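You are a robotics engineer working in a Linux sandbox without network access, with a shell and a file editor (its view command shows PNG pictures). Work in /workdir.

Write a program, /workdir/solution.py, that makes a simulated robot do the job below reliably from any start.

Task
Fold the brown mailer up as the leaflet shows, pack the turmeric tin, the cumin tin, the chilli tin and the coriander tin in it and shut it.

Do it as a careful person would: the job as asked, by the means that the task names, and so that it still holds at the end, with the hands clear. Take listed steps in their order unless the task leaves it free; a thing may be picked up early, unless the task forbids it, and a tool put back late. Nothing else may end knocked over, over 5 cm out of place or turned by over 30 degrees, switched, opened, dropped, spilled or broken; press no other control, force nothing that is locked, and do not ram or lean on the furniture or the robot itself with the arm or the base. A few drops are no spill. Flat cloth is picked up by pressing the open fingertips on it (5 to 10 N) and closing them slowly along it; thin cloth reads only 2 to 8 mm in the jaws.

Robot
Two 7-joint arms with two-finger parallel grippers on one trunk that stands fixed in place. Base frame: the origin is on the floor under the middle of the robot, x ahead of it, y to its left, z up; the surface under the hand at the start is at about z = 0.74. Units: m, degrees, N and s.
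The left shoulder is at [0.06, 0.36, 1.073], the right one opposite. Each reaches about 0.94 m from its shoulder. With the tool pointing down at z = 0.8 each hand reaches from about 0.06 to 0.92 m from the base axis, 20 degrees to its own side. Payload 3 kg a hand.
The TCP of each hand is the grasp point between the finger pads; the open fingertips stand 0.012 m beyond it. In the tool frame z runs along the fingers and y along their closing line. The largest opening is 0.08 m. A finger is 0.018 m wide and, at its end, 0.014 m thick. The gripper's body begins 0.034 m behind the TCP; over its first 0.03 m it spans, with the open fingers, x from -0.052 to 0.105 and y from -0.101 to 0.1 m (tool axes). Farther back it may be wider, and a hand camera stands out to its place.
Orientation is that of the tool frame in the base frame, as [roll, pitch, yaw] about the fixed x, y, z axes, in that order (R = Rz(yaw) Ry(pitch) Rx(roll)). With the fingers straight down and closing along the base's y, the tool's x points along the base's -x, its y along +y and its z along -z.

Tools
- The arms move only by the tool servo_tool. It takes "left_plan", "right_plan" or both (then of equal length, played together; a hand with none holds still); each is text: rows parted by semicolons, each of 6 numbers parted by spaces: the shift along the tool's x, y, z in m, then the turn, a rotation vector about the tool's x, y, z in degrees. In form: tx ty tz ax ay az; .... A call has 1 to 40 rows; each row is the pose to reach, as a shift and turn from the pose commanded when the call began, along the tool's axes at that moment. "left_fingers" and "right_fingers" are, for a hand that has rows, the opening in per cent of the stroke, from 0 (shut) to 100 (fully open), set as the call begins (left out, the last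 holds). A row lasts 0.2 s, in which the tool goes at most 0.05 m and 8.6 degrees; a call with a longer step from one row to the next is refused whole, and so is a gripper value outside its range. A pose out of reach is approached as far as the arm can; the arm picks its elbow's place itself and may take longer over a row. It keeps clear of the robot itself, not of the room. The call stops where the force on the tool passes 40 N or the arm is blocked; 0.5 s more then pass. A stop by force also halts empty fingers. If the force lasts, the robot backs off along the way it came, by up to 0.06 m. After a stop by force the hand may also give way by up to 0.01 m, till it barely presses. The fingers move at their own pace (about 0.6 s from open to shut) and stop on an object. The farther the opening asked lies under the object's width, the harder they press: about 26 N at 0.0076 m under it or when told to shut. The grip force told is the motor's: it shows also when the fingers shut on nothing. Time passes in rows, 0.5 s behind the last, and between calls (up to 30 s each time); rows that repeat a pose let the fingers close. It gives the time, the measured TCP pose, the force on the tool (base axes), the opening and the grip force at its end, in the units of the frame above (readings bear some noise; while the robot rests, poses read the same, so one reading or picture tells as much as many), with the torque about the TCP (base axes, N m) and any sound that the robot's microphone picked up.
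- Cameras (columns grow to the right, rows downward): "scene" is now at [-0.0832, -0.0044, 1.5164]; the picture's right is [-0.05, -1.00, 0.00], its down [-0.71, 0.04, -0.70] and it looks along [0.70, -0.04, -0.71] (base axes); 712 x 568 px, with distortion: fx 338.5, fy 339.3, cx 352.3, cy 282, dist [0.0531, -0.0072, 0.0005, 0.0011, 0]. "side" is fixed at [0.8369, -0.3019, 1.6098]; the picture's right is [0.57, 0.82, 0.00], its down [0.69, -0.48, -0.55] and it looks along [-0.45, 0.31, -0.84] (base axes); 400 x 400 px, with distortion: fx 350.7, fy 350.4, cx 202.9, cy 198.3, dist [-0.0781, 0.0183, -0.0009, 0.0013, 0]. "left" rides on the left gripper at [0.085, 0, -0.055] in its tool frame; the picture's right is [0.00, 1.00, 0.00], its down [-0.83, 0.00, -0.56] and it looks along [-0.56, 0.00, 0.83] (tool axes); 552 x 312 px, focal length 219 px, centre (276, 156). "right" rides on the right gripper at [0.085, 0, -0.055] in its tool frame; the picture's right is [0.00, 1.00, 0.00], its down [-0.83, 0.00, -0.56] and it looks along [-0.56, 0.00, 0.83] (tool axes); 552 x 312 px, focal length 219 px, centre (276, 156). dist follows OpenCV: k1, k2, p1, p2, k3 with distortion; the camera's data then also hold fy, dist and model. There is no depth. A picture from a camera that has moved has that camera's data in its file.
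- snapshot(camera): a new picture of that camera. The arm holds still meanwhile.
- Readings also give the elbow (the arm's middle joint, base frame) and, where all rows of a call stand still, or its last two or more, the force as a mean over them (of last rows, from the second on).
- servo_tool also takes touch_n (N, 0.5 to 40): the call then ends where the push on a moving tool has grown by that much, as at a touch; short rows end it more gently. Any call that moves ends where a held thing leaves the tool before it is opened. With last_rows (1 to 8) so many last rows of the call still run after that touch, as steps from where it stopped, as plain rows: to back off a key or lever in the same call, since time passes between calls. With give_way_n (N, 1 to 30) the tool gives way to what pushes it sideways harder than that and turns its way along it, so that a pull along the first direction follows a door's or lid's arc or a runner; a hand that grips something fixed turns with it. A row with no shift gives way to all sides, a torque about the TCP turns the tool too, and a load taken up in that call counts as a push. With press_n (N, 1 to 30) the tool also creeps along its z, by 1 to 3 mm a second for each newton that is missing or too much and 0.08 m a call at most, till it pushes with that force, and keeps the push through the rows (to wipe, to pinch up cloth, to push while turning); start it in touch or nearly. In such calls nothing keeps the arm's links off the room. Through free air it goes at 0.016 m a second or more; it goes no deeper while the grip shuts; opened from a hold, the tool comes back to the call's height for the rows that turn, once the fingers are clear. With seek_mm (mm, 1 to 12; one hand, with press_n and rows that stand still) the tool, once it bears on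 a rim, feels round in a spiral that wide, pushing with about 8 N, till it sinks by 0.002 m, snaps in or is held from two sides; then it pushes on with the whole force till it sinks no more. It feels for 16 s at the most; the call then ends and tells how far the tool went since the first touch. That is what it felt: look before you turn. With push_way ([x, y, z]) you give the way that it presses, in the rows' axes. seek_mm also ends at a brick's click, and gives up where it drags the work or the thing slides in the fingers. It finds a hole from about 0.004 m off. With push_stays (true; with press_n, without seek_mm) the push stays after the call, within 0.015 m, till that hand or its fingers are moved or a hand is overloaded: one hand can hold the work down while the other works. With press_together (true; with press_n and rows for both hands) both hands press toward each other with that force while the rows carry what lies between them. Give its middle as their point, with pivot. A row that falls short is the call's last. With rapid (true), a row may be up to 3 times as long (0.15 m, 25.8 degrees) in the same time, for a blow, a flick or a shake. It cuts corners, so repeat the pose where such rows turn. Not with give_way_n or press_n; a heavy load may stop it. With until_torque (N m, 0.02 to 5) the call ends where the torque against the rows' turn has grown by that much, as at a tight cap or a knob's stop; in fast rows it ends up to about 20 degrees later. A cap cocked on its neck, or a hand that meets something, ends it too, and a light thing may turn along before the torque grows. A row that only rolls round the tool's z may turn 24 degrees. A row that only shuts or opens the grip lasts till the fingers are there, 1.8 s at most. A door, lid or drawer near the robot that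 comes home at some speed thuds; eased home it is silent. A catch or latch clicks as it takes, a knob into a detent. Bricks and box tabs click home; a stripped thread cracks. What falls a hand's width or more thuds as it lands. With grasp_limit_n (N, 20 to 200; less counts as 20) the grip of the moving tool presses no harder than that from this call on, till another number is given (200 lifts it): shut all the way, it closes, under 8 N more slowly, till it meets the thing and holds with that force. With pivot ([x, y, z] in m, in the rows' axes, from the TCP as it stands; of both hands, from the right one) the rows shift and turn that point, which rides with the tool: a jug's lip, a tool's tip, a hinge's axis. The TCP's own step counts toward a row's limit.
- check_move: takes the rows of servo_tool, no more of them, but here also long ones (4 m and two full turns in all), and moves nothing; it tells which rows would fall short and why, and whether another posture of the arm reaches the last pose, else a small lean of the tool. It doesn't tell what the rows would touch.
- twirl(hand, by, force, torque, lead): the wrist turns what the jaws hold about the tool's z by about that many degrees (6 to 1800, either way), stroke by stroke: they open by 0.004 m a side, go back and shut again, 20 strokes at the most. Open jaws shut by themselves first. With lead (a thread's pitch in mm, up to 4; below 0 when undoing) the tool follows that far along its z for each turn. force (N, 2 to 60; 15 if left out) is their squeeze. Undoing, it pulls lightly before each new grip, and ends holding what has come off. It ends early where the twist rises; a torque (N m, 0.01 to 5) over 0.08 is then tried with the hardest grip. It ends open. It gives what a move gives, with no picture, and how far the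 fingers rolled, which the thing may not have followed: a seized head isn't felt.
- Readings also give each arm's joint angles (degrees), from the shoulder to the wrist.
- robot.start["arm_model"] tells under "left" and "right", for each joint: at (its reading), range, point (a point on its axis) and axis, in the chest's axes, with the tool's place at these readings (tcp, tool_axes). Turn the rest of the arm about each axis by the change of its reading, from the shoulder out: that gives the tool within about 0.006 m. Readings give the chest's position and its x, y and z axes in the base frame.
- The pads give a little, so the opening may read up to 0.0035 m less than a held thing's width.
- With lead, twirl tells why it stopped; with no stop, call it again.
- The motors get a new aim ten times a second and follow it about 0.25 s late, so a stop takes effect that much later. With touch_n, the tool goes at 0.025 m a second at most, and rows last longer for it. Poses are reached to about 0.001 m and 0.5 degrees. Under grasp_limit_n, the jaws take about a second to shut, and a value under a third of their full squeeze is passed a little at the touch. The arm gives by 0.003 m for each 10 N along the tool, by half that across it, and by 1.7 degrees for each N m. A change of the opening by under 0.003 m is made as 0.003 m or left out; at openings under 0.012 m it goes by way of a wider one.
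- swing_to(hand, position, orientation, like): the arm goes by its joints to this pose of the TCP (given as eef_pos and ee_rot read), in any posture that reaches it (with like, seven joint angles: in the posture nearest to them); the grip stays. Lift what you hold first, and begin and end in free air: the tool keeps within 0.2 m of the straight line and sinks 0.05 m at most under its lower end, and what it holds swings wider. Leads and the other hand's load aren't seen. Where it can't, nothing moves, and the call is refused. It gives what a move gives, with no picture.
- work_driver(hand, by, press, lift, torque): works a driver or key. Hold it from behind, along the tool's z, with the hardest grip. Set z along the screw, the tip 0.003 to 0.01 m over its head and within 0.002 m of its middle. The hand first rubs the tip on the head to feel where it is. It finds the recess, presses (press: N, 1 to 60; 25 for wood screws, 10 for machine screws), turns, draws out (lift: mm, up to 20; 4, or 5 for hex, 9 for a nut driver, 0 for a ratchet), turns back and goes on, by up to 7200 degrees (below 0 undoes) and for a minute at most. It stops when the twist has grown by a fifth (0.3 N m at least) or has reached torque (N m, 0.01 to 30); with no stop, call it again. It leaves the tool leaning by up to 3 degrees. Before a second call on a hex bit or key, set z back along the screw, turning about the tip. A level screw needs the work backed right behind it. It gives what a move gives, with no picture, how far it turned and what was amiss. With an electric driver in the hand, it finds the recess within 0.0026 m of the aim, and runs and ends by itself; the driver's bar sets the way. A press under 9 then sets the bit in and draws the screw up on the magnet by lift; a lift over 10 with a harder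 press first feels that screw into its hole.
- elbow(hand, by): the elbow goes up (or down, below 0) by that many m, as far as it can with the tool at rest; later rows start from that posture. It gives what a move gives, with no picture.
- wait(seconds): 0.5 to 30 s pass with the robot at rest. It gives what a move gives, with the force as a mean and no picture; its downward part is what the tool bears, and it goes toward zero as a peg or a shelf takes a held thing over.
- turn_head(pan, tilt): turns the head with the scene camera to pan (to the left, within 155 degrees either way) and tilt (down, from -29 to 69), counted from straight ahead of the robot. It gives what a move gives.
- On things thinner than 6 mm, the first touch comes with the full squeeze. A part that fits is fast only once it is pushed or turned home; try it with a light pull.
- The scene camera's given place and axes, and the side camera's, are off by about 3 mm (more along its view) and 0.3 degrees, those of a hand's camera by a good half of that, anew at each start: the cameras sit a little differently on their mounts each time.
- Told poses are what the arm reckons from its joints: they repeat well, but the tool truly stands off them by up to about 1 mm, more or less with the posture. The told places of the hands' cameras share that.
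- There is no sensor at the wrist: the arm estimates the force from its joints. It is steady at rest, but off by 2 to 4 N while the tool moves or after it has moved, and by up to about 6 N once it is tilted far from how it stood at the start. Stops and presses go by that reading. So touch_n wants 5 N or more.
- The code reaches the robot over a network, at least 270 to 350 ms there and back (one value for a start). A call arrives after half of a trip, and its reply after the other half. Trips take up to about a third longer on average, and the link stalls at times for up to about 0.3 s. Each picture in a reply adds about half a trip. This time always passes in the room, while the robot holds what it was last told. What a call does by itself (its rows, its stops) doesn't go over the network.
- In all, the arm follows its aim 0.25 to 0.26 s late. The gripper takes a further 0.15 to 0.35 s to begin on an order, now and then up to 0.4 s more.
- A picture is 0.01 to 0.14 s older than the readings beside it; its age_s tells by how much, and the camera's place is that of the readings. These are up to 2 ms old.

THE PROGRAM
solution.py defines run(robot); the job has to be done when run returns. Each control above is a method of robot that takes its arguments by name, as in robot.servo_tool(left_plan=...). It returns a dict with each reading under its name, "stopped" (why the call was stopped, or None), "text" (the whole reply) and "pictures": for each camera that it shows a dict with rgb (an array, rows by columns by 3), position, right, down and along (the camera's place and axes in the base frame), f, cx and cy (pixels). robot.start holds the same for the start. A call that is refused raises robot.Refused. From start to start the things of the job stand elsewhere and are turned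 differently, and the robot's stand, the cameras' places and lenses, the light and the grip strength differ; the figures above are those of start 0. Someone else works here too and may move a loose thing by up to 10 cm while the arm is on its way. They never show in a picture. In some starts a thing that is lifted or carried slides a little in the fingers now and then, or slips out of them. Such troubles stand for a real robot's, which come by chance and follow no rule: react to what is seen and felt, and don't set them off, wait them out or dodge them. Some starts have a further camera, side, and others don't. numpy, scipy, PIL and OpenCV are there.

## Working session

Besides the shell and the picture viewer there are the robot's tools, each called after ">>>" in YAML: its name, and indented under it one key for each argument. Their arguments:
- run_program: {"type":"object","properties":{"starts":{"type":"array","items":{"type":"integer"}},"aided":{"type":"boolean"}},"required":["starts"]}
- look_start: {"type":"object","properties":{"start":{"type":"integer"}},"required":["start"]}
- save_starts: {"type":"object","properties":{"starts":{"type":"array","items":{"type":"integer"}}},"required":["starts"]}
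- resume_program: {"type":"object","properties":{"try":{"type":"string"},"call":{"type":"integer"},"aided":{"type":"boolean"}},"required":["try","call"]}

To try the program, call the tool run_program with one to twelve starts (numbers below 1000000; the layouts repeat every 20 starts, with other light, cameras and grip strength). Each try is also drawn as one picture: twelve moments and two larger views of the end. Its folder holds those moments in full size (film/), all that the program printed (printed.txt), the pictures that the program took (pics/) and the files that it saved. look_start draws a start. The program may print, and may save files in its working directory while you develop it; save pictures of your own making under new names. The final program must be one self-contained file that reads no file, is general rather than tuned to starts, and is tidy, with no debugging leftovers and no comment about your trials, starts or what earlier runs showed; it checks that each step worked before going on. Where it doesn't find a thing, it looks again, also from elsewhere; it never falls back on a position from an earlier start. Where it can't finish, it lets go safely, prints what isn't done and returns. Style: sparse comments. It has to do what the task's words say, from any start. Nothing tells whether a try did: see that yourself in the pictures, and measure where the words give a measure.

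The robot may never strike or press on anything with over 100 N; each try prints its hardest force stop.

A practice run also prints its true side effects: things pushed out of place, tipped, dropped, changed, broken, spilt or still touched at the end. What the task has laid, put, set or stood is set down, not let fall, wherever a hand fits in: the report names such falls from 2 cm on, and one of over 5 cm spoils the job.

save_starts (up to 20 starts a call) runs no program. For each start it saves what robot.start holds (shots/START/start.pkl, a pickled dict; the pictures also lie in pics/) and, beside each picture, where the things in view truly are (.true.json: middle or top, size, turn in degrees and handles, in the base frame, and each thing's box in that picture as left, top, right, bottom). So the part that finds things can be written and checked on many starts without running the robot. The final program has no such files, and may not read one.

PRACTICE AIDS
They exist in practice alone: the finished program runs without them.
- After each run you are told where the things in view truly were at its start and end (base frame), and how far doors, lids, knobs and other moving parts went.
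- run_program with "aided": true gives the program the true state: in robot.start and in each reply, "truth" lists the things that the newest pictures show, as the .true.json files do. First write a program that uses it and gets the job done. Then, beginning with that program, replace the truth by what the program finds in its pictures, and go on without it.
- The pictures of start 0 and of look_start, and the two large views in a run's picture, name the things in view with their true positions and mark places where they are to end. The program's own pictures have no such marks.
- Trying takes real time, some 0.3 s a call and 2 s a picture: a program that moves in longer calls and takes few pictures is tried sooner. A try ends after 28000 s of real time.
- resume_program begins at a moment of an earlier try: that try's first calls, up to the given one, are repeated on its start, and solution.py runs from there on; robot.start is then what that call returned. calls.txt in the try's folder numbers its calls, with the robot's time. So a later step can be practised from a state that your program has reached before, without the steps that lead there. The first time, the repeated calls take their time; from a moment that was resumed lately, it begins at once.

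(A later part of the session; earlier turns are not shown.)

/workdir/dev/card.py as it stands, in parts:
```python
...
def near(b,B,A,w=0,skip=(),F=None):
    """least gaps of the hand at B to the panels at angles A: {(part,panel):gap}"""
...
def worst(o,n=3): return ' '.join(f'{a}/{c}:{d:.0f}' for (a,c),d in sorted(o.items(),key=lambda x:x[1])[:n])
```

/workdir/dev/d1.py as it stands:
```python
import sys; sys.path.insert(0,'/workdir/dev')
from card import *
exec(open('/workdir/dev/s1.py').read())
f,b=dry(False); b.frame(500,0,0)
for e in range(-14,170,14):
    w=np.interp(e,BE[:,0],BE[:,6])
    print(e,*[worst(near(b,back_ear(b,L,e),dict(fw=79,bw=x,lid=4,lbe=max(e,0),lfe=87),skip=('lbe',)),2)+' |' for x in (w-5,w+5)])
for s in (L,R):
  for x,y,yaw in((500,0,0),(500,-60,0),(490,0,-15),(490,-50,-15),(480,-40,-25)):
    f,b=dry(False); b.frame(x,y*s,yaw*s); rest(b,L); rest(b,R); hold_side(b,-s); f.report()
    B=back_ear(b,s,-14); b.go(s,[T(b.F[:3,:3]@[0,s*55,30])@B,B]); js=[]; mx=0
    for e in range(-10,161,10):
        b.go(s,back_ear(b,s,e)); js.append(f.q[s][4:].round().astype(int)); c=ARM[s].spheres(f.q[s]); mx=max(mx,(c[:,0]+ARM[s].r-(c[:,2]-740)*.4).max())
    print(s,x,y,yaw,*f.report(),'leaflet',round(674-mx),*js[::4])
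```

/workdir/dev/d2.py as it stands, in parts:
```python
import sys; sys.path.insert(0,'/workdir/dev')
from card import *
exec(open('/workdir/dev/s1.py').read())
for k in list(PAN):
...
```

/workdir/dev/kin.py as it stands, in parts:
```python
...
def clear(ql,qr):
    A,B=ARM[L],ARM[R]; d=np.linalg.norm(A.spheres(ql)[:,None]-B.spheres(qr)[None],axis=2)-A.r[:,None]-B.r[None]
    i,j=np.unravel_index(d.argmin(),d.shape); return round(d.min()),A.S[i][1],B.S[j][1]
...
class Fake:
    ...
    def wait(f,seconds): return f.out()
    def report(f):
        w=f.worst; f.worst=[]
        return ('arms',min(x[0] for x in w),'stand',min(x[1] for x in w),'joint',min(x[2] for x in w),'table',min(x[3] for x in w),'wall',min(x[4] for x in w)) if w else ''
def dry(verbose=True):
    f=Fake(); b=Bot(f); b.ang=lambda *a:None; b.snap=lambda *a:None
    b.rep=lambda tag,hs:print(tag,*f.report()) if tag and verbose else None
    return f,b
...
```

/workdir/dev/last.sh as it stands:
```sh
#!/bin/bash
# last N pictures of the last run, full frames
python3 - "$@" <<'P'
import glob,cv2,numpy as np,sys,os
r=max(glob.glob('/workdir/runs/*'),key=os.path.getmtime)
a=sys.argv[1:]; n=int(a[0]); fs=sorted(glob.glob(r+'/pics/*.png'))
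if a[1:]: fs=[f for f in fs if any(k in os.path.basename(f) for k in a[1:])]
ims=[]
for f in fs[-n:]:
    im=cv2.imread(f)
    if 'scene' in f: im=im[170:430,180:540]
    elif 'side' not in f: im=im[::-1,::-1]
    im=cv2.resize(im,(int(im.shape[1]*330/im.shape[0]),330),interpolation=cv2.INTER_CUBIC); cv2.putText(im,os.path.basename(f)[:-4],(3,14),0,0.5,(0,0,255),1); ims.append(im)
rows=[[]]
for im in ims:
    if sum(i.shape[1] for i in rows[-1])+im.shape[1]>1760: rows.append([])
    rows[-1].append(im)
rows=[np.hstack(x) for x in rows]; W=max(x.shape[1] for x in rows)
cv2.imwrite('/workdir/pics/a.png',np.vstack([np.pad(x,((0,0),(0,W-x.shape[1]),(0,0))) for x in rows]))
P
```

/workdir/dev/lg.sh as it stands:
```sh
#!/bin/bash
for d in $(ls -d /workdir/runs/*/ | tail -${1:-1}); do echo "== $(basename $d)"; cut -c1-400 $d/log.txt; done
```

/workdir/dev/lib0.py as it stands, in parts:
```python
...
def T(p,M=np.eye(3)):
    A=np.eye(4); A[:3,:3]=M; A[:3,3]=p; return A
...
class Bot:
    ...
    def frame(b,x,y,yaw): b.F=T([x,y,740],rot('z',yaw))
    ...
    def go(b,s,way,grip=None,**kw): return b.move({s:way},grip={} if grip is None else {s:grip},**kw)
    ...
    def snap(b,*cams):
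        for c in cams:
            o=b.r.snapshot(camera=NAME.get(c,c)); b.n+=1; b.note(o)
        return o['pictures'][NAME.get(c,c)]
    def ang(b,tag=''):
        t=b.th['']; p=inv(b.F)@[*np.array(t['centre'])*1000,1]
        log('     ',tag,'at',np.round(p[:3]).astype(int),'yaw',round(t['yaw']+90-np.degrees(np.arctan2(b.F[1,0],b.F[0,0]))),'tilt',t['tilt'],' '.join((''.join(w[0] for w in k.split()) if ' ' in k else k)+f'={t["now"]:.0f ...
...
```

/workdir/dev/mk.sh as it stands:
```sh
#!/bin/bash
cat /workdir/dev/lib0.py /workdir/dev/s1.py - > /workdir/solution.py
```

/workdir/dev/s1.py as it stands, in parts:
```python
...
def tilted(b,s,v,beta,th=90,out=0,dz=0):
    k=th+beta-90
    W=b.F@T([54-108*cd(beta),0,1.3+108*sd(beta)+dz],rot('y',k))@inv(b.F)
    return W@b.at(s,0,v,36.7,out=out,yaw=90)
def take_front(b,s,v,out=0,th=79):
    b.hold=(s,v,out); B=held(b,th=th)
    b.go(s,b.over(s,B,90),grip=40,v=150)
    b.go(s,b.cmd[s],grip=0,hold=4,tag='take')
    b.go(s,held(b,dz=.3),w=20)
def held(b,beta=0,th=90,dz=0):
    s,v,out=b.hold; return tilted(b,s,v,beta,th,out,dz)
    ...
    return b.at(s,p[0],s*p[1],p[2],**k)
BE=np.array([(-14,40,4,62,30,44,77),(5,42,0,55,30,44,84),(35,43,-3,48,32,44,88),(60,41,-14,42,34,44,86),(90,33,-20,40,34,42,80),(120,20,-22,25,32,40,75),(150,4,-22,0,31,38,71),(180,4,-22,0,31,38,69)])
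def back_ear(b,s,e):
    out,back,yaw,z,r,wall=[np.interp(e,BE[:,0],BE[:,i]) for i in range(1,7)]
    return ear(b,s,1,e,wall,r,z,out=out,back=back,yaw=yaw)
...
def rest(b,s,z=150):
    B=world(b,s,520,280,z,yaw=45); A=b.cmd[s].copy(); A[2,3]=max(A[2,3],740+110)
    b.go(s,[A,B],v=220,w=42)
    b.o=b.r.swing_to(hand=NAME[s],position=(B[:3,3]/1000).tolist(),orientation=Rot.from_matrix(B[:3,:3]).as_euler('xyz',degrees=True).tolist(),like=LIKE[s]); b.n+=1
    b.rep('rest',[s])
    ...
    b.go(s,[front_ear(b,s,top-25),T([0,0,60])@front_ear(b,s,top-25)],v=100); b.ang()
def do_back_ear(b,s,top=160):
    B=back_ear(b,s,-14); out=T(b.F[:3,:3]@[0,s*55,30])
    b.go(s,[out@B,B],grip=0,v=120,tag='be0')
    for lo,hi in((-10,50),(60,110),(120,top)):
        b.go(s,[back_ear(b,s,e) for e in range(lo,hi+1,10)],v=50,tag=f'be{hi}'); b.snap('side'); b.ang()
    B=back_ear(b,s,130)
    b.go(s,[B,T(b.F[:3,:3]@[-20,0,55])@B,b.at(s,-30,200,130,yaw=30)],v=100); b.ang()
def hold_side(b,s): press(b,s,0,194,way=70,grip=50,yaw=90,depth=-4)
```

```bash
cd /workdir; python3 - <<'P'
s=open('dev/s1.py').read()
a=s.index('BE=np.array'); c=s.index('def back_ear')
s=s[:a]+'BE=np.array([(-14,44,5,60,33,44,77),(10,44,2,62,32,44,85),(45,43,-6,76,30,44,88),(85,28,-12,70,33,44,81),(125,28,-11,48,27,37,75)])\n'+s[c:]
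a=s.index('def do_back_ear'); c=s.index('def hold_side')
s=s[:a]+'''def do_back_ear(b,s,top=125):
    B=back_ear(b,s,-14); out=T(b.F[:3,:3]@[0,s*45,30])
    b.go(s,[out@B,B],grip=0,v=120,tag='be0')
    for lo,hi in((-5,15),(25,45),(55,75),(85,95),(105,top)):
        b.go(s,[back_ear(b,s,e) for e in range(lo,hi+1,10)],v=50,tag=f'be{hi}'); b.snap('side'); b.ang()
    b.wait(10)
    B=back_ear(b,s,90)
    b.go(s,[back_ear(b,s,105),B,T(b.F[:3,:3]@[0,s*60,30])@B],v=100); b.snap('side'); b.ang()
'''+s[c:]
open('dev/s1.py','w').write(s)
P
sed -i 's/range(-10,161,10)/range(-10,126,9)/; /^for e in range(-14/,+2d' dev/d1.py; python3 dev/d1.py | cut -c1-230 | head -8
dev/mk.sh <<'E'
def main(b):
    b.frame(506.2,2.9,-4.0)
    do_back_ear(b,R)
E
grep -n . runs/028_start8/calls.txt | sed -n '139,142p'
```

```text
1 500 0 0 arms (177, 'body', 'bulge') stand 236 joint (21, 6, 'l') table (6, 'cam') wall 112 leaflet 10 [-38  27 -39] [-46  14 -40] [-52  -5 -28] [-39 -12 -14]
1 500 -60 0 arms (159, 'body', 'bulge') stand 234 joint (20, 6, 'l') table (6, 'cam') wall 108 leaflet 10 [-39  23 -34] [-47   9 -33] [-49  -9 -21] [-35 -12  -9]
1 490 0 -15 arms (179, 'body', 'box') stand 274 joint (20, 2, 'l') table (6, 'cam') wall 112 leaflet -26 [-34  44 -52] [-40  33 -55] [-51  18 -47] [-53   7 -23]
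1 490 -50 -15 arms (179, 'body', 'box') stand 272 joint (19, 2, 'l') table (6, 'cam') wall 112 leaflet -26 [-34  42 -48] [-41  30 -51] [-51  15 -42] [-52   6 -18]
1 480 -40 -25 arms (179, 'body', 'box') stand 297 joint (18, 2, 'l') table (6, 'cam') wall 112 leaflet -41 [-32  53 -56] [-38  42 -60] [-48  27 -54] [-53  17 -31]
-1 500 0 0 arms (179, 'box', 'body') stand 271 joint (32, 4, 'r') table (6, 'cam') wall 60 leaflet 10 [  61   39 -104] [  74   31 -124] [  90   17 -139] [  96    4 -128]
-1 500 -60 0 arms (175, 'l6top', 'bulge') stand 271 joint (30, 6, 'r') table (6, 'cam') wall 78 leaflet 10 [  62   35 -100] [  76   25 -121] [  93   11 -138] [  93   -3 -123]
-1 490 0 -15 arms (175, 'l6top', 'bulge') stand 288 joint (33, 4, 'r') table (6, 'cam') wall 65 leaflet -26 [  45   49 -100] [  53   39 -116] [  63   24 -128] [  67   13 -115]
139:139 361.6 s servo_tool
140:140 362.9 s servo_tool
141:141 366.8 s servo_tool
142:142 369.8 s servo_tool
```

>>> resume_program:
  try: "028_start8"
  call: 141
  aided: true

```text
start 8: the program ran to its end; ended at 395 s after 14 calls; force stops 0; side effects: kit left inner is still touched; picture: runs/029_start8/film.png
truly, at the start (base frame, m): brown mailer middle [0.36, -0.059, 0.741], turned -74.0 degrees; turmeric tin middle [0.498, 0.28, 0.753], turned 157.0 degrees; brown mailer inside top [0.363, -0.058, 0.743], turned -74.0 degrees; cumin tin middle [0.472, 0.191, 0.753], turned 104.0 degrees; chilli tin middle [0.506, -0.215, 0.753], turned -12.0 degrees; coriander tin middle [0.645, -0.335, 0.753], turned -128.0 degrees; brown mailer left lid wing middle [0.488, 0.083, 0.741], turned to 0.0 degrees (shut 90.0, open 0.0); brown mailer left back ear middle [0.406, 0.072, 0.741], turned to 0.0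 degrees (shut 90.0, open 0.0); brown mailer tuck flap middle [0.589, 0.005, 0.741], turned to -0.0 degrees (shut 90.0, open 0.0); brown mailer right inner wall middle [0.409, -0.235, 0.741], turned to 0.0 degrees (shut 90.0, open 0.0); leaflet middle [0.735, -0.014, 0.887], turned -89.0 degrees; brown mailer lid middle [0.515, -0.016, 0.741], turned to -0.0 degrees (shut 90.0, open 0.0); brown mailer left inner wall middle [0.311, 0.116, 0.741], turned to 0.0 degrees (shut 90.0, open 0.0); brown mailer right wall top middle [0.401, -0.205, 0.741], turned to 0.0 degrees (shut 90.0, open 0.0); brown mailer left wall top middle [0.319, 0.087, 0.741], turned to 0.0 degrees (shut 90.0, open 0.0); brown mailer right back ear middle [0.467, -0.147, 0.741], turned to 0.0 degrees (shut 90.0, open 0.0)
truly, at the end (base frame, m): brown mailer middle [0.506, 0.006, 0.742], turned -95.0 degrees; turmeric tin middle [0.609, 0.29, 0.753], turned -158.0 degrees; brown mailer inside top [0.51, 0.006, 0.743], turned -95.0 degrees; cumin tin middle [0.596, 0.38, 0.753], turned 102.0 degrees; chilli tin middle [0.58, -0.289, 0.753], turned -27.0 degrees; coriander tin middle [0.645, -0.335, 0.753], turned -128.0 degrees; brown mailer left inner wall middle [0.52, 0.188, 0.741], turned to 0.1 degrees (shut 90.0, open 0.0); brown mailer left wall top middle [0.518, 0.158, 0.741], turned to -0.1 degrees (shut 90.0, open 0.0); brown mailer left outer wall middle [0.515, 0.127, 0.741], turned to -0.0 degrees (shut 90.0, open 0.0); brown mailer right inner wall middle [0.491, -0.175, 0.743], turned to 1.1 degrees (shut 90.0, open 0.0); brown mailer right wall top middle [0.493, -0.145, 0.742], turned to 1.1 degrees (shut 90.0, open 0.0); brown mailer right back ear middle [0.54, -0.094,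 0.774], turned to 71.4 degrees (shut 90.0, open 0.0); brown mailer right outer wall middle [0.496, -0.114, 0.742], turned to 0.0 degrees (shut 90.0, open 0.0); brown mailer left front ear middle [0.456, 0.124, 0.767], turned to 0.1 degrees (shut 90.0, open 0.0); brown mailer right lid wing middle [0.571, -0.091, 0.849], turned to 62.0 degrees (shut 90.0, open 0.0); brown mailer left back ear middle [0.578, 0.114, 0.766], turned to -0.8 degrees (shut 90.0, open 0.0)
truly, parts that move: brown mailer left lid wing turns from 90 (shut) to 0 (open) degrees: 0 at the start, -0.7 to 0.6 on the way, -0.7 at the end; brown mailer left back ear turns from 90 (shut) to 0 (open) degrees: 0 at the start, -1.2 to 0 on the way, -0.8 at the end; brown mailer tuck flap turns from 90 (shut) to 0 (open) degrees: -0 at the start, -0 to -0 on the way, -0 at the end; brown mailer right inner wall turns from 90 (shut) to 0 (open) degrees: 0 at the start, 0 to 1.2 on the way, 1.1 at the end; brown mailer lid turns from 90 (shut) to 0 (open) degrees: -0 at the start, -0 to 4.2 on the way, 4 at the end; brown mailer left inner wall turns from 90 (shut) to 0 (open) degrees: 0 at the start, 0 to 0.1 on the way, 0.1 at the end; brown mailer right wall top turns from 90 (shut) to 0 (open) degrees: 0 at the start, 0 to 2.8 on the way, 1.1 at the end; brown mailer left wall top turns from 90 (shut) to 0 (open) degrees: 0 at the start, -0.1 to 0.1 on the way, -0.1 at the end
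```

```bash
cd /workdir; dev/lg.sh; dev/last.sh 6
```

```text
== 029_start8
[1] be0 t=370 r F[-1 -1  0] w0.0  
[2] be15 t=372 r F[ 1 -2  1] w0.0  
       at [0 0 2] yaw 0 tilt 0 rbe=15 rfe=87?
[4] be45 t=375 r F[ 5 -2  5] w0.0  
       at [-1  0  3] yaw -1 tilt 1 rbe=30 rfe=87 row=-4 rwt=3
[6] be75 t=377 r F[ 2 -5  1] w0.0  
       at [-1  4  6] yaw -1 tilt 3 low=2 rbe=64 rfe=87 rlw=49
[8] be95 t=378 r F[-2 -4  2] w0.0  
       at [-1  4  5] yaw -1 tilt 2 low=2 rbe=90 rfe=87 rlw=83
[10] be125 t=381 r F[ 0 -3  1] w0.0  
       at [-1  4  1] yaw -1 tilt 0 bw=69 rbe=121 rfe=87 rlw=107
       at [0 3 2] yaw -1 tilt 0 bw=69? rbe=71 rfe=87? rlw=62
```

```bash
cd /workdir
cat > dev/d1.py <<'E'
import sys; sys.path.insert(0,'/workdir/dev')
from card import *
exec(open('/workdir/dev/s1.py').read())
f,b=dry(False); b.frame(500,0,0)
for th,out,v in((90,0,62),(94,0,62),(97,0,62),(97,8,55),(100,8,55)):
    print(th,out,v,[worst(near(b,tilted(b,R,v,0,th,out),dict(fw=th,bw=w,lid=4,tf=1.5),w=2.6,skip=('fw',)),2) for w in (79,85)])
for s in (L,R):
  for out,v in((0,62),(8,55),(8,68)):
    f,b=dry(False); b.frame(500,0,0); rest(b,L); rest(b,R); take_front(b,-s,v,out); b.go(-s,held(b,th=97)); f.report()
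    B=back_ear(b,s,-14); b.go(s,[T(b.F[:3,:3]@[0,s*55,30])@B,B]); c=[]
    for e in range(-10,126,15):
        b.go(s,back_ear(b,s,e)); c.append(clear(f.q[L],f.q[R])[0])
    print(s,out,v,*f.report(),c)
E
python3 dev/d1.py
```

```text
90 0 62 ['f+/rfe:17 f-/rfe:17', 'body/lid:11 body/rlw:11']
94 0 62 ['body/lid:13 body/rlw:13', 'body/lid:2 body/rlw:2']
97 0 62 ['body/lid:9 body/rlw:9', 'body/lid:-5 body/rlw:-1']
97 8 55 ['body/lid:9 body/rlw:9', 'body/lid:-5 body/rlw:-5']
100 8 55 ['body/lid:1 body/rlw:1', 'body/lid:-11 body/rlw:-9']
1 0 62 arms (39, 'body', 'box') stand 236 joint (21, 6, 'l') table (8, 'cam') wall 112 [146, 146, 145, 144, 139, 122, 103, 81, 59, 39]
1 8 55 arms (42, 'body', 'box') stand 236 joint (21, 6, 'l') table (8, 'cam') wall 112 [149, 149, 148, 148, 142, 125, 106, 84, 62, 42]
1 8 68 arms (55, 'body', 'box') stand 236 joint (21, 6, 'l') table (8, 'cam') wall 112 [162, 162, 161, 160, 155, 138, 119, 97, 75, 55]
-1 0 62 arms (39, 'box', 'body') stand 271 joint (32, 4, 'r') table (8, 'cam') wall 60 [146, 146, 145, 144, 139, 122, 100, 77, 59, 39]
-1 8 55 arms (42, 'box', 'body') stand 271 joint (32, 4, 'r') table (8, 'cam') wall 60 [149, 149, 148, 148, 142, 125, 106, 84, 62, 42]
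-1 8 68 arms (55, 'box', 'body') stand 271 joint (32, 4, 'r') table (8, 'cam') wall 60 [162, 162, 161, 160, 155, 138, 119, 97, 75, 55]
```

```bash
cd /workdir; ls; ls dev; cat dev/lib0.py
```

```text
dev
pics
runs
shots
solution.py
start0
card.py
d1.py
d2.py
grid.py
kin.py
last.sh
lg.sh
lib0.py
mk.sh
s1.py
show.py
util.py
import numpy as np, json
from scipy.spatial.transform import Rotation as Rot
LOG=open('log.txt','w')
def log(*a):
    print(*a,file=LOG,flush=True)
np.set_printoptions(precision=1,suppress=True,linewidth=200)
def rot(ax,deg): return Rot.from_euler(ax,deg,degrees=True).as_matrix()
def sd(a): return np.sin(np.radians(a))
def cd(a): return np.cos(np.radians(a))
DOWN=rot('y',180); L,R=1,-1; NAME={1:'left',-1:'right'}; TIP=12.4
def T(p,M=np.eye(3)):
    A=np.eye(4); A[:3,:3]=M; A[:3,3]=p; return A
inv=np.linalg.inv
def gap(A,B):
    D=inv(A)@B
    return np.linalg.norm(D[:3,3]),np.degrees(Rot.from_matrix(D[:3,:3]).magnitude())
def split(s,A):
    M=A[:3,:3]@DOWN.T
    w=np.cross([0,0,1],M[:,2]); n=np.linalg.norm(w); w=w*np.arctan2(n,M[2,2])/max(n,1e-9)
    Z=Rot.from_rotvec(-w).as_matrix()@M
    yaw=(-s*np.degrees(np.arctan2(Z[1,0],Z[0,0]))+130)%360-130
    return np.r_[A[:3,3],w[:2],yaw]
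def join(s,q):
    return T(q[:3],Rot.from_rotvec([q[3],q[4],0]).as_matrix()@rot('z',-s*q[5])@DOWN)
class Halt(Exception): pass
class Bot:
    def __init__(b,robot):
        b.r=robot; b.o=robot.start; b.cmd={s:b.pose(s) for s in(L,R)}; b.F=T([0,0,740]); b.th={}; b.note(b.o); b.n=0; b.strict=True
    def note(b,o):
        b.last={t['name'].replace('brown mailer','').strip():t for t in o.get('truth',[])}; b.th.update(b.last)
    def pose(b,s):
        return T(np.array(b.o[NAME[s]+'_eef_pos'])*1000,Rot.from_euler('xyz',b.o[NAME[s]+'_ee_rot'],degrees=True).as_matrix())
    def frame(b,x,y,yaw): b.F=T([x,y,740],rot('z',yaw))
    def at(b,s,u,v,z,out=0,back=0,yaw=0,tip=(0,0)):
        M=rot('x',-s*out)@rot('y',back)@rot('z',-s*yaw)@DOWN
        return b.F@T(np.array([u,s*v,z])-M@[tip[0],s*tip[1],TIP],M)
    def width(b,s): return b.o[NAME[s]+'_width']*1000
    def force(b,s): return b.F[:3,:3].T@b.o[NAME[s]+'_force']
    def rep(b,tag,hs):
        txt=f'[{b.n}] {tag} t={b.o["time"]:.0f}'
        for s in hs:
            e=b.F[:3,:3].T@(b.pose(s)-b.cmd[s])[:3,3]; a=gap(b.pose(s),b.cmd[s])[1]
            txt+=f' {NAME[s][0]} F{np.round(b.force(s)).astype(int)} w{b.width(s):.1f}'+(f' ERR{e} {a:.1f}' if np.linalg.norm(e[:2])>2.5 or abs(e[2])>7 or a>2 else '')
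        snd={k:v for k,v in b.o.items() if 'sound' in k or 'heard' in k}
        if tag or b.o['stopped'] or snd or 'ERR' in txt: log(txt,(b.o['stopped'] or '')[:90],snd or '')
    def rows(b,s,way,v,w):
        out=[];A=b.cmd[s]
        for B in way:
            p,q=split(s,A),split(s,B)
            a=abs(p[5]-q[5])+np.degrees(np.linalg.norm(p[3:5]-q[3:5]))
            n=max(1,int(np.ceil(max(np.linalg.norm(p[:3]-q[:3])/(v*.2),a/(w*.2))-1e-6)))
            out+=[join(s,p+(q-p)*(i+1)/n) for i in range(n)]; A=B
        return out
    def move(b,ways,v=150,w=40,grip={},tag='',hold=0,**kw):
        ways={s:(x if isinstance(x,list) else [x]) for s,x in ways.items()}
        for s in grip: ways.setdefault(s,[b.cmd[s]])
        Q={s:b.rows(s,x,v,w) for s,x in ways.items()}
        n=max(map(len,Q.values()))+hold
        for s in Q: Q[s]+=[Q[s][-1]]*(n-len(Q[s]))
        for i in range(0,n,40):
            a=dict(kw)
            for s in Q:
                D=[inv(b.cmd[s])@B for B in Q[s][i:i+40]]
                a[NAME[s]+'_plan']='; '.join(' '.join(f'{x:.5f}' for x in [*d[:3,3]/1000,*Rot.from_matrix(d[:3,:3]).as_rotvec(degrees=True)]) for d in D)
            for s in grip: a[NAME[s]+'_fingers']=grip[s]/0.8
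            b.o=b.r.servo_tool(**a); b.n+=1; b.note(b.o)
            for s in Q: b.cmd[s]=Q[s][i:i+40][-1]
            if i+40>=n or b.o['stopped']: b.rep(tag,Q)
            short=[s for s in Q if NAME[s]+' hand out of reach' in b.o['text']]
            if b.o['stopped'] or short:
                log('   !!',[l[:250] for l in b.o['text'].split('\n') if not l.startswith(('time','left_','right_','chest','head'))],[b.o[NAME[s]+'_joint angles'] for s in (L,R)])
                for s in (L,R) if b.o['stopped'] else short: b.cmd[s]=b.pose(s)
                if b.strict: raise Halt()
                return False
        return True
    def go(b,s,way,grip=None,**kw): return b.move({s:way},grip={} if grip is None else {s:grip},**kw)
    def over(b,s,B,z):
        A=b.cmd[s].copy(); C=B.copy()
        A[2,3]=max(A[2,3],740+z); C[2,3]=max(C[2,3],740+z)
        return [A,C,B]
    def shift(b,s,du=0,dv=0,dz=0):
        return T(b.F[:3,:3]@[du,s*dv,dz])@b.cmd[s]
    def wait(b,t):
        b.o=b.r.wait(seconds=t); b.n+=1; b.note(b.o)
    def snap(b,*cams):
        for c in cams:
            o=b.r.snapshot(camera=NAME.get(c,c)); b.n+=1; b.note(o)
        return o['pictures'][NAME.get(c,c)]
    def ang(b,tag=''):
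        t=b.th['']; p=inv(b.F)@[*np.array(t['centre'])*1000,1]
        log('     ',tag,'at',np.round(p[:3]).astype(int),'yaw',round(t['yaw']+90-np.degrees(np.arctan2(b.F[1,0],b.F[0,0]))),'tilt',t['tilt'],' '.join((''.join(w[0] for w in k.split()) if ' ' in k else k)+f'={t["now"]:.0f}'+('' if k in b.last else '?') for k,t in sorted(b.th.items()) if abs(t.get('now',0))>1.4))
PIV={'':(0,0),'left outer wall':(0,93),'right outer wall':(0,-93),'front wall':(-54,0),'back wall':(54,0)}
def locate(b,*cams):
    b.th={}; b.snap(*(cams or ['side']))
    ks=[k for k in PIV if k in b.th]; t=b.th['']
    a=np.array([PIV[k] for k in ks])@[1,1j]; c=np.array([b.th[k].get('pivot',t['centre'])[:2] for k in ks])@[1000,1000j]
    w=t['yaw']+90
    if len(ks)>2: w=np.clip(np.degrees(np.angle(((c-c.mean())*(a-a.mean()).conj()).sum())),w-.5,w+.5)
    p=c.mean()-np.exp(1j*np.radians(w))*a.mean()
    b.frame(p.real,p.imag,w); log('frame',round(p.real,1),round(p.imag,1),round(w,1)); b.ang()

def run(robot):
    b=Bot(robot)
    try: main(b)
    except Halt: log('HALT'); b.snap('scene','side')
```

```bash
cd /workdir; cat dev/s1.py; cat dev/mk.sh dev/lg.sh dev/last.sh
```

```text
def world(b,s,x,y,z,**k):
    F=b.F; b.frame(0,0,0); B=b.at(s,x,y,z,**k); b.F=F; return B
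def home(b,s,yaw=45,z=130,lift=True):
    B=world(b,s,520,270,z,yaw=yaw)
    b.go(s,b.over(s,B,z if lift else 0),v=200)
def press(b,s,u,v,way=None,grip=None,depth=-3,**kw):
    B=b.at(s,u,v,8,**kw)
    b.go(s,b.over(s,B,way) if way else B,grip=grip,v=200)
    b.go(s,b.at(s,u,v,4,**kw),v=10)
    b.go(s,b.at(s,u,v,depth,**kw),v=3,tag='press')
def wall_arc(b,s,a,r,v,back=0,du=0,dz=0,out=0):
    return b.at(s,-54-r*cd(a)-1.3*sd(a)+du,v,1.3+r*sd(a)-1.3*cd(a)+dz,back=back,out=out,tip=(-9,0))
def tins(b):
    b.snap('scene','side',L,R)
    return {k:np.array(t['centre'][:2])*1000 for k,t in b.th.items() if k.endswith('tin')}
def pick(b,s,p,others,z=10):
    def room(yaw):
        d=np.array([sd(yaw)*s,cd(yaw)])
        return min([np.linalg.norm(p+k*d-o) for o in others for k in(-50,-35,35,50)]+[48])-abs(yaw-20)/30
    yaw=max(range(-60,121,15),key=room)
    b.go(s,b.over(s,world(b,s,p[0],s*p[1],34,yaw=yaw),60),grip=62,v=200)
    b.go(s,b.shift(s,dz=z-34),v=18)
    b.go(s,b.cmd[s],grip=0,hold=4,tag='tin')
def park(b,xe):
    P=tins(b)
    for k in sorted(P,key=lambda k:-P[k][0]):
        p=P[k]; s=1 if p[1]>0 else -1; others=[P[j] for j in P if j!=k]
        if abs(p[1])>280 and p[0]>xe+340: continue
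        spots=[np.array([xe+dx,s*y]) for dx in(375,345) for y in range(290,400,10)]
        q=next(q for q in spots if min(np.linalg.norm(q-o) for o in others)>78)
        pick(b,s,p,others)
        b.go(s,b.shift(s,dz=35),v=80); b.go(s,world(b,s,q[0],s*q[1],45),v=150); b.go(s,b.shift(s,dz=-31),v=40); b.go(s,b.shift(s,dz=-3.5),v=10)
        b.go(s,b.cmd[s],grip=56,hold=2); b.go(s,b.shift(s,dz=50)); P[k]=q
def drag(b,G):
    for _ in range(6):
        E=inv(b.F)@G; yaw=np.degrees(np.arctan2(E[1,0],E[0,0])); d=(G-b.F)[:2,3]
        if abs(d[0])<6 and abs(d[1])<20 and abs(yaw)<3: return
        far=max(np.linalg.norm((E@[0,s*125,0,1])[:2]-[0,s*125]) for s in(L,R)); k=min(1,70/far)/.74
        F0=b.F; c={s:np.array([0,s*122])-.13*k*((E@[0,s*122,0,1])[:2]-[0,s*122]) for s in(L,R)}
        def at(z): return {s:b.at(s,c[s][0],s*c[s][1],z,yaw=80) for s in(L,R)}
        b.move({s:b.over(s,B,60) for s,B in at(8).items()},grip={L:0,R:0},v=200)
        b.move(at(4),v=10); b.move(at(0),v=3)
        way=[]
        for t in np.linspace(0,k,5)[1:]:
            b.F=F0@T(E[:3,3]*t,rot('z',yaw*t)); way.append(at(0))
        b.move({s:[w[s] for w in way] for s in(L,R)},v=35,tag='drag')
        b.move({s:b.shift(s,dz=70) for s in(L,R)}); locate(b,'side',L,R)
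def raise_front(b,s,vl=60,hu=10,hv=40,hb=22,top=136,t=30,t2=30):
    def ramp(u,z,t=t): return b.at(s,u,vl,z,back=-t,yaw=180,tip=(9,0))
    def arc(a,r,du=0,dz=0,t=t): return ramp(-54-r*cd(a)-1.3*sd(a)+du,1.3+r*sd(a)-1.3*cd(a)+dz,t)
    home(b,-s,yaw=130,z=70); home(b,s,yaw=150,z=100)
    b.go(s,[b.at(s,-60,vl,80,yaw=180),ramp(-115,30)],grip=0,v=200)
    b.go(s,ramp(-110,-10),v=60,tag='down')
    press(b,-s,hu,hv,way=60,grip=80,back=hb,yaw=180,tip=(9,0),depth=-4)
    b.go(s,ramp(-102,-10),v=10,tag='under')
    for lo,hi in((0,10),(15,25),(30,50)):
        b.go(s,[arc(a,54.5,6.5+min(a,20)/10,-10) for a in range(lo,hi+1,5)],v=25,tag=str(hi)); b.ang()
    b.go(s,[arc(a,42,t=t2) for a in range(64,top+1,6)],v=40,tag='top'); b.ang()
    b.wait(30)
    b.go(s,[arc(a,42,t=t2) for a in range(top-12,40,-12)]+[ramp(-115,40,t2),ramp(-115,75,10)],v=80,tag='off'); b.ang()
    home(b,-s,yaw=90,z=90)
    b.go(s,b.at(s,-20,vl+40,120,yaw=150),v=200); home(b,s,yaw=90)
def tilted(b,s,v,beta,th=90,out=0,dz=0):
    k=th+beta-90
    W=b.F@T([54-108*cd(beta),0,1.3+108*sd(beta)+dz],rot('y',k))@inv(b.F)
    return W@b.at(s,0,v,36.7,out=out,yaw=90)
def take_front(b,s,v,out=0,th=79):
    b.hold=(s,v,out); B=held(b,th=th)
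    b.go(s,b.over(s,B,90),grip=40,v=150)
    b.go(s,b.cmd[s],grip=0,hold=4,tag='take')
    b.go(s,held(b,dz=.3),w=20)
def held(b,beta=0,th=90,dz=0):
    s,v,out=b.hold; return tilted(b,s,v,beta,th,out,dz)
def carry(b,x,y,yaw):
    b.frame(x,y,yaw); b.go(b.hold[0],held(b,dz=.5),v=60,w=25,tag='moved'); b.ang()
def let_go(b):
    s=b.hold[0]; b.go(s,held(b,th=81,dz=.3),w=25); b.go(s,b.cmd[s],grip=30,hold=2); b.go(s,b.shift(s,dz=45))
P,H=R,L
def prebend(b,xe,top=60):
    take_front(b,P,65)
    carry(b,min(500,xe+160),-40,0)
    home(b,H,yaw=150,z=90)
    press(b,H,70,62,way=60,grip=0,back=15,out=10,yaw=180,tip=(9,14),depth=-4)
    b.go(P,[held(b,a,max(75,90-a)) for a in range(5,top+1,5)],v=50,tag='bent'); b.ang()
    b.wait(10)
    b.go(P,[held(b,a,78) for a in range(top-5,29,-5)],v=50,tag='back')
    b.go(H,[b.shift(H,dz=40),b.shift(H,du=20,dv=140,dz=100)],v=120)
    b.go(P,[held(b,a,max(78,90-a)) for a in range(25,-1,-5)],v=50,tag='down'); b.ang()
def push_lid(b,s,a,r,v=30,du=0,back=0):
    if a<90:
        return b.at(s,54+208.5*cd(a)+1.3+du,v,208.5*sd(a)-(208.5-r),tip=(9,0),back=back)
    return b.at(s,54+r*cd(a)+1.3*sd(a)+du,v,1.3+r*sd(a)-1.3*cd(a),tip=(9,0),back=back)
def raise_back(b,top=148):
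    press(b,H,0,194,way=70,grip=50,yaw=90,depth=-4)
    let_go(b)
    b.go(P,[b.at(P,100,150,170,yaw=45),b.at(P,255,30,150)],v=200)
    b.go(P,push_lid(b,P,28,188,du=12),grip=0,v=100,tag='behind')
    for lo,hi in((28,92),(100,124),(128,top)):
        b.go(P,[push_lid(b,P,a,188) for a in range(lo,hi+1,4)],v=80,tag=str(hi)); b.snap('side'); b.ang()
    b.wait(30); b.ang()
    b.go(P,[push_lid(b,P,a,188) for a in range(top-8,75,-8)],v=120,tag='off')
    b.go(P,[b.at(P,125,30,190),b.at(P,100,250,230,yaw=45)],v=200); home(b,P,yaw=45,lift=False)
    b.go(H,b.shift(H,dz=90)); b.snap('side'); b.ang()
def ear(b,s,end,e,wall,r,z,**k):
    W=T([54*end,0,1.3],rot('y',end*(90-wall)))
    d=np.array([-end*sd(e),s*cd(e),0]); n=np.array([end*cd(e),s*sd(e),0])
    nt=b.at(s,0,0,0,**k)[:3,:3].T@b.F[:3,:3]@W[:3,:3]@n
    p=(W@[*(np.array([0,s*89,z])+r*d+(9*abs(nt[0])+14*abs(nt[1])+1.3)*n),1])[:3]
    return b.at(s,p[0],s*p[1],p[2],**k)
BE=np.array([(-14,44,5,60,33,44,77),(10,44,2,62,32,44,85),(45,43,-6,76,30,44,88),(85,28,-12,70,33,44,81),(125,28,-11,48,27,37,75)])
def back_ear(b,s,e):
    out,back,yaw,z,r,wall=[np.interp(e,BE[:,0],BE[:,i]) for i in range(1,7)]
    return ear(b,s,1,e,wall,r,z,out=out,back=back,yaw=yaw)
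def front_ear(b,s,e): return ear(b,s,-1,e,90,32,30,out=12,yaw=-20)
def ramp_side(b,s,a,r,dv=0,dz=0,u=-28,out=25):
    return b.at(s,u,93+r*cd(a)+1.3*sd(a)+dv,1.3+r*sd(a)-1.3*cd(a)+dz,out=out,yaw=90,tip=(-9,0))
def roller(b,s,phi,d=35,w=70,u=-5):
    v=93-6*sd(phi/2)-d*sd(phi)+1.3*cd(phi); z=56.3+6*cd(phi/2)+d*cd(phi)+1.3*sd(phi)
    return b.at(s,u,v+w/2+14,z)
LIKE={L:[-68,25,75,141,-38,40,-8],R:[12,3,-3,144,1,33,-35]}
def rest(b,s,z=150):
    B=world(b,s,520,280,z,yaw=45); A=b.cmd[s].copy(); A[2,3]=max(A[2,3],740+110)
    b.go(s,[A,B],v=220,w=42)
    b.o=b.r.swing_to(hand=NAME[s],position=(B[:3,3]/1000).tolist(),orientation=Rot.from_matrix(B[:3,:3]).as_euler('xyz',degrees=True).tolist(),like=LIKE[s]); b.n+=1
    b.rep('rest',[s])
def do_front_ear(b,s,top=160):
    B=front_ear(b,s,-18)
    b.go(s,b.over(s,B,90),grip=0,v=200)
    b.go(s,[front_ear(b,s,e) for e in range(-10,top+1,10)],v=50,tag='fe',hold=5); b.snap('side'); b.ang()
    b.go(s,[front_ear(b,s,top-25),T([0,0,60])@front_ear(b,s,top-25)],v=100); b.ang()
def do_back_ear(b,s,top=125):
    B=back_ear(b,s,-14); out=T(b.F[:3,:3]@[0,s*45,30])
    b.go(s,[out@B,B],grip=0,v=120,tag='be0')
    for lo,hi in((-5,15),(25,45),(55,75),(85,95),(105,top)):
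        b.go(s,[back_ear(b,s,e) for e in range(lo,hi+1,10)],v=50,tag=f'be{hi}'); b.snap('side'); b.ang()
    b.wait(10)
    B=back_ear(b,s,90)
    b.go(s,[back_ear(b,s,105),B,T(b.F[:3,:3]@[0,s*60,30])@B],v=100); b.snap('side'); b.ang()
def hold_side(b,s): press(b,s,0,194,way=70,grip=50,yaw=90,depth=-4)
#!/bin/bash
cat /workdir/dev/lib0.py /workdir/dev/s1.py - > /workdir/solution.py
#!/bin/bash
for d in $(ls -d /workdir/runs/*/ | tail -${1:-1}); do echo "== $(basename $d)"; cut -c1-400 $d/log.txt; done
#!/bin/bash
# last N pictures of the last run, full frames
python3 - "$@" <<'P'
import glob,cv2,numpy as np,sys,os
r=max(glob.glob('/workdir/runs/*'),key=os.path.getmtime)
a=sys.argv[1:]; n=int(a[0]); fs=sorted(glob.glob(r+'/pics/*.png'))
if a[1:]: fs=[f for f in fs if any(k in os.path.basename(f) for k in a[1:])]
ims=[]
for f in fs[-n:]:
    im=cv2.imread(f)
    if 'scene' in f: im=im[170:430,180:540]
    elif 'side' not in f: im=im[::-1,::-1]
    im=cv2.resize(im,(int(im.shape[1]*330/im.shape[0]),330),interpolation=cv2.INTER_CUBIC); cv2.putText(im,os.path.basename(f)[:-4],(3,14),0,0.5,(0,0,255),1); ims.append(im)
rows=[[]]
for im in ims:
    if sum(i.shape[1] for i in rows[-1])+im.shape[1]>1760: rows.append([])
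    rows[-1].append(im)
rows=[np.hstack(x) for x in rows]; W=max(x.shape[1] for x in rows)
cv2.imwrite('/workdir/pics/a.png',np.vstack([np.pad(x,((0,0),(0,W-x.shape[1]),(0,0))) for x in rows]))
P
```

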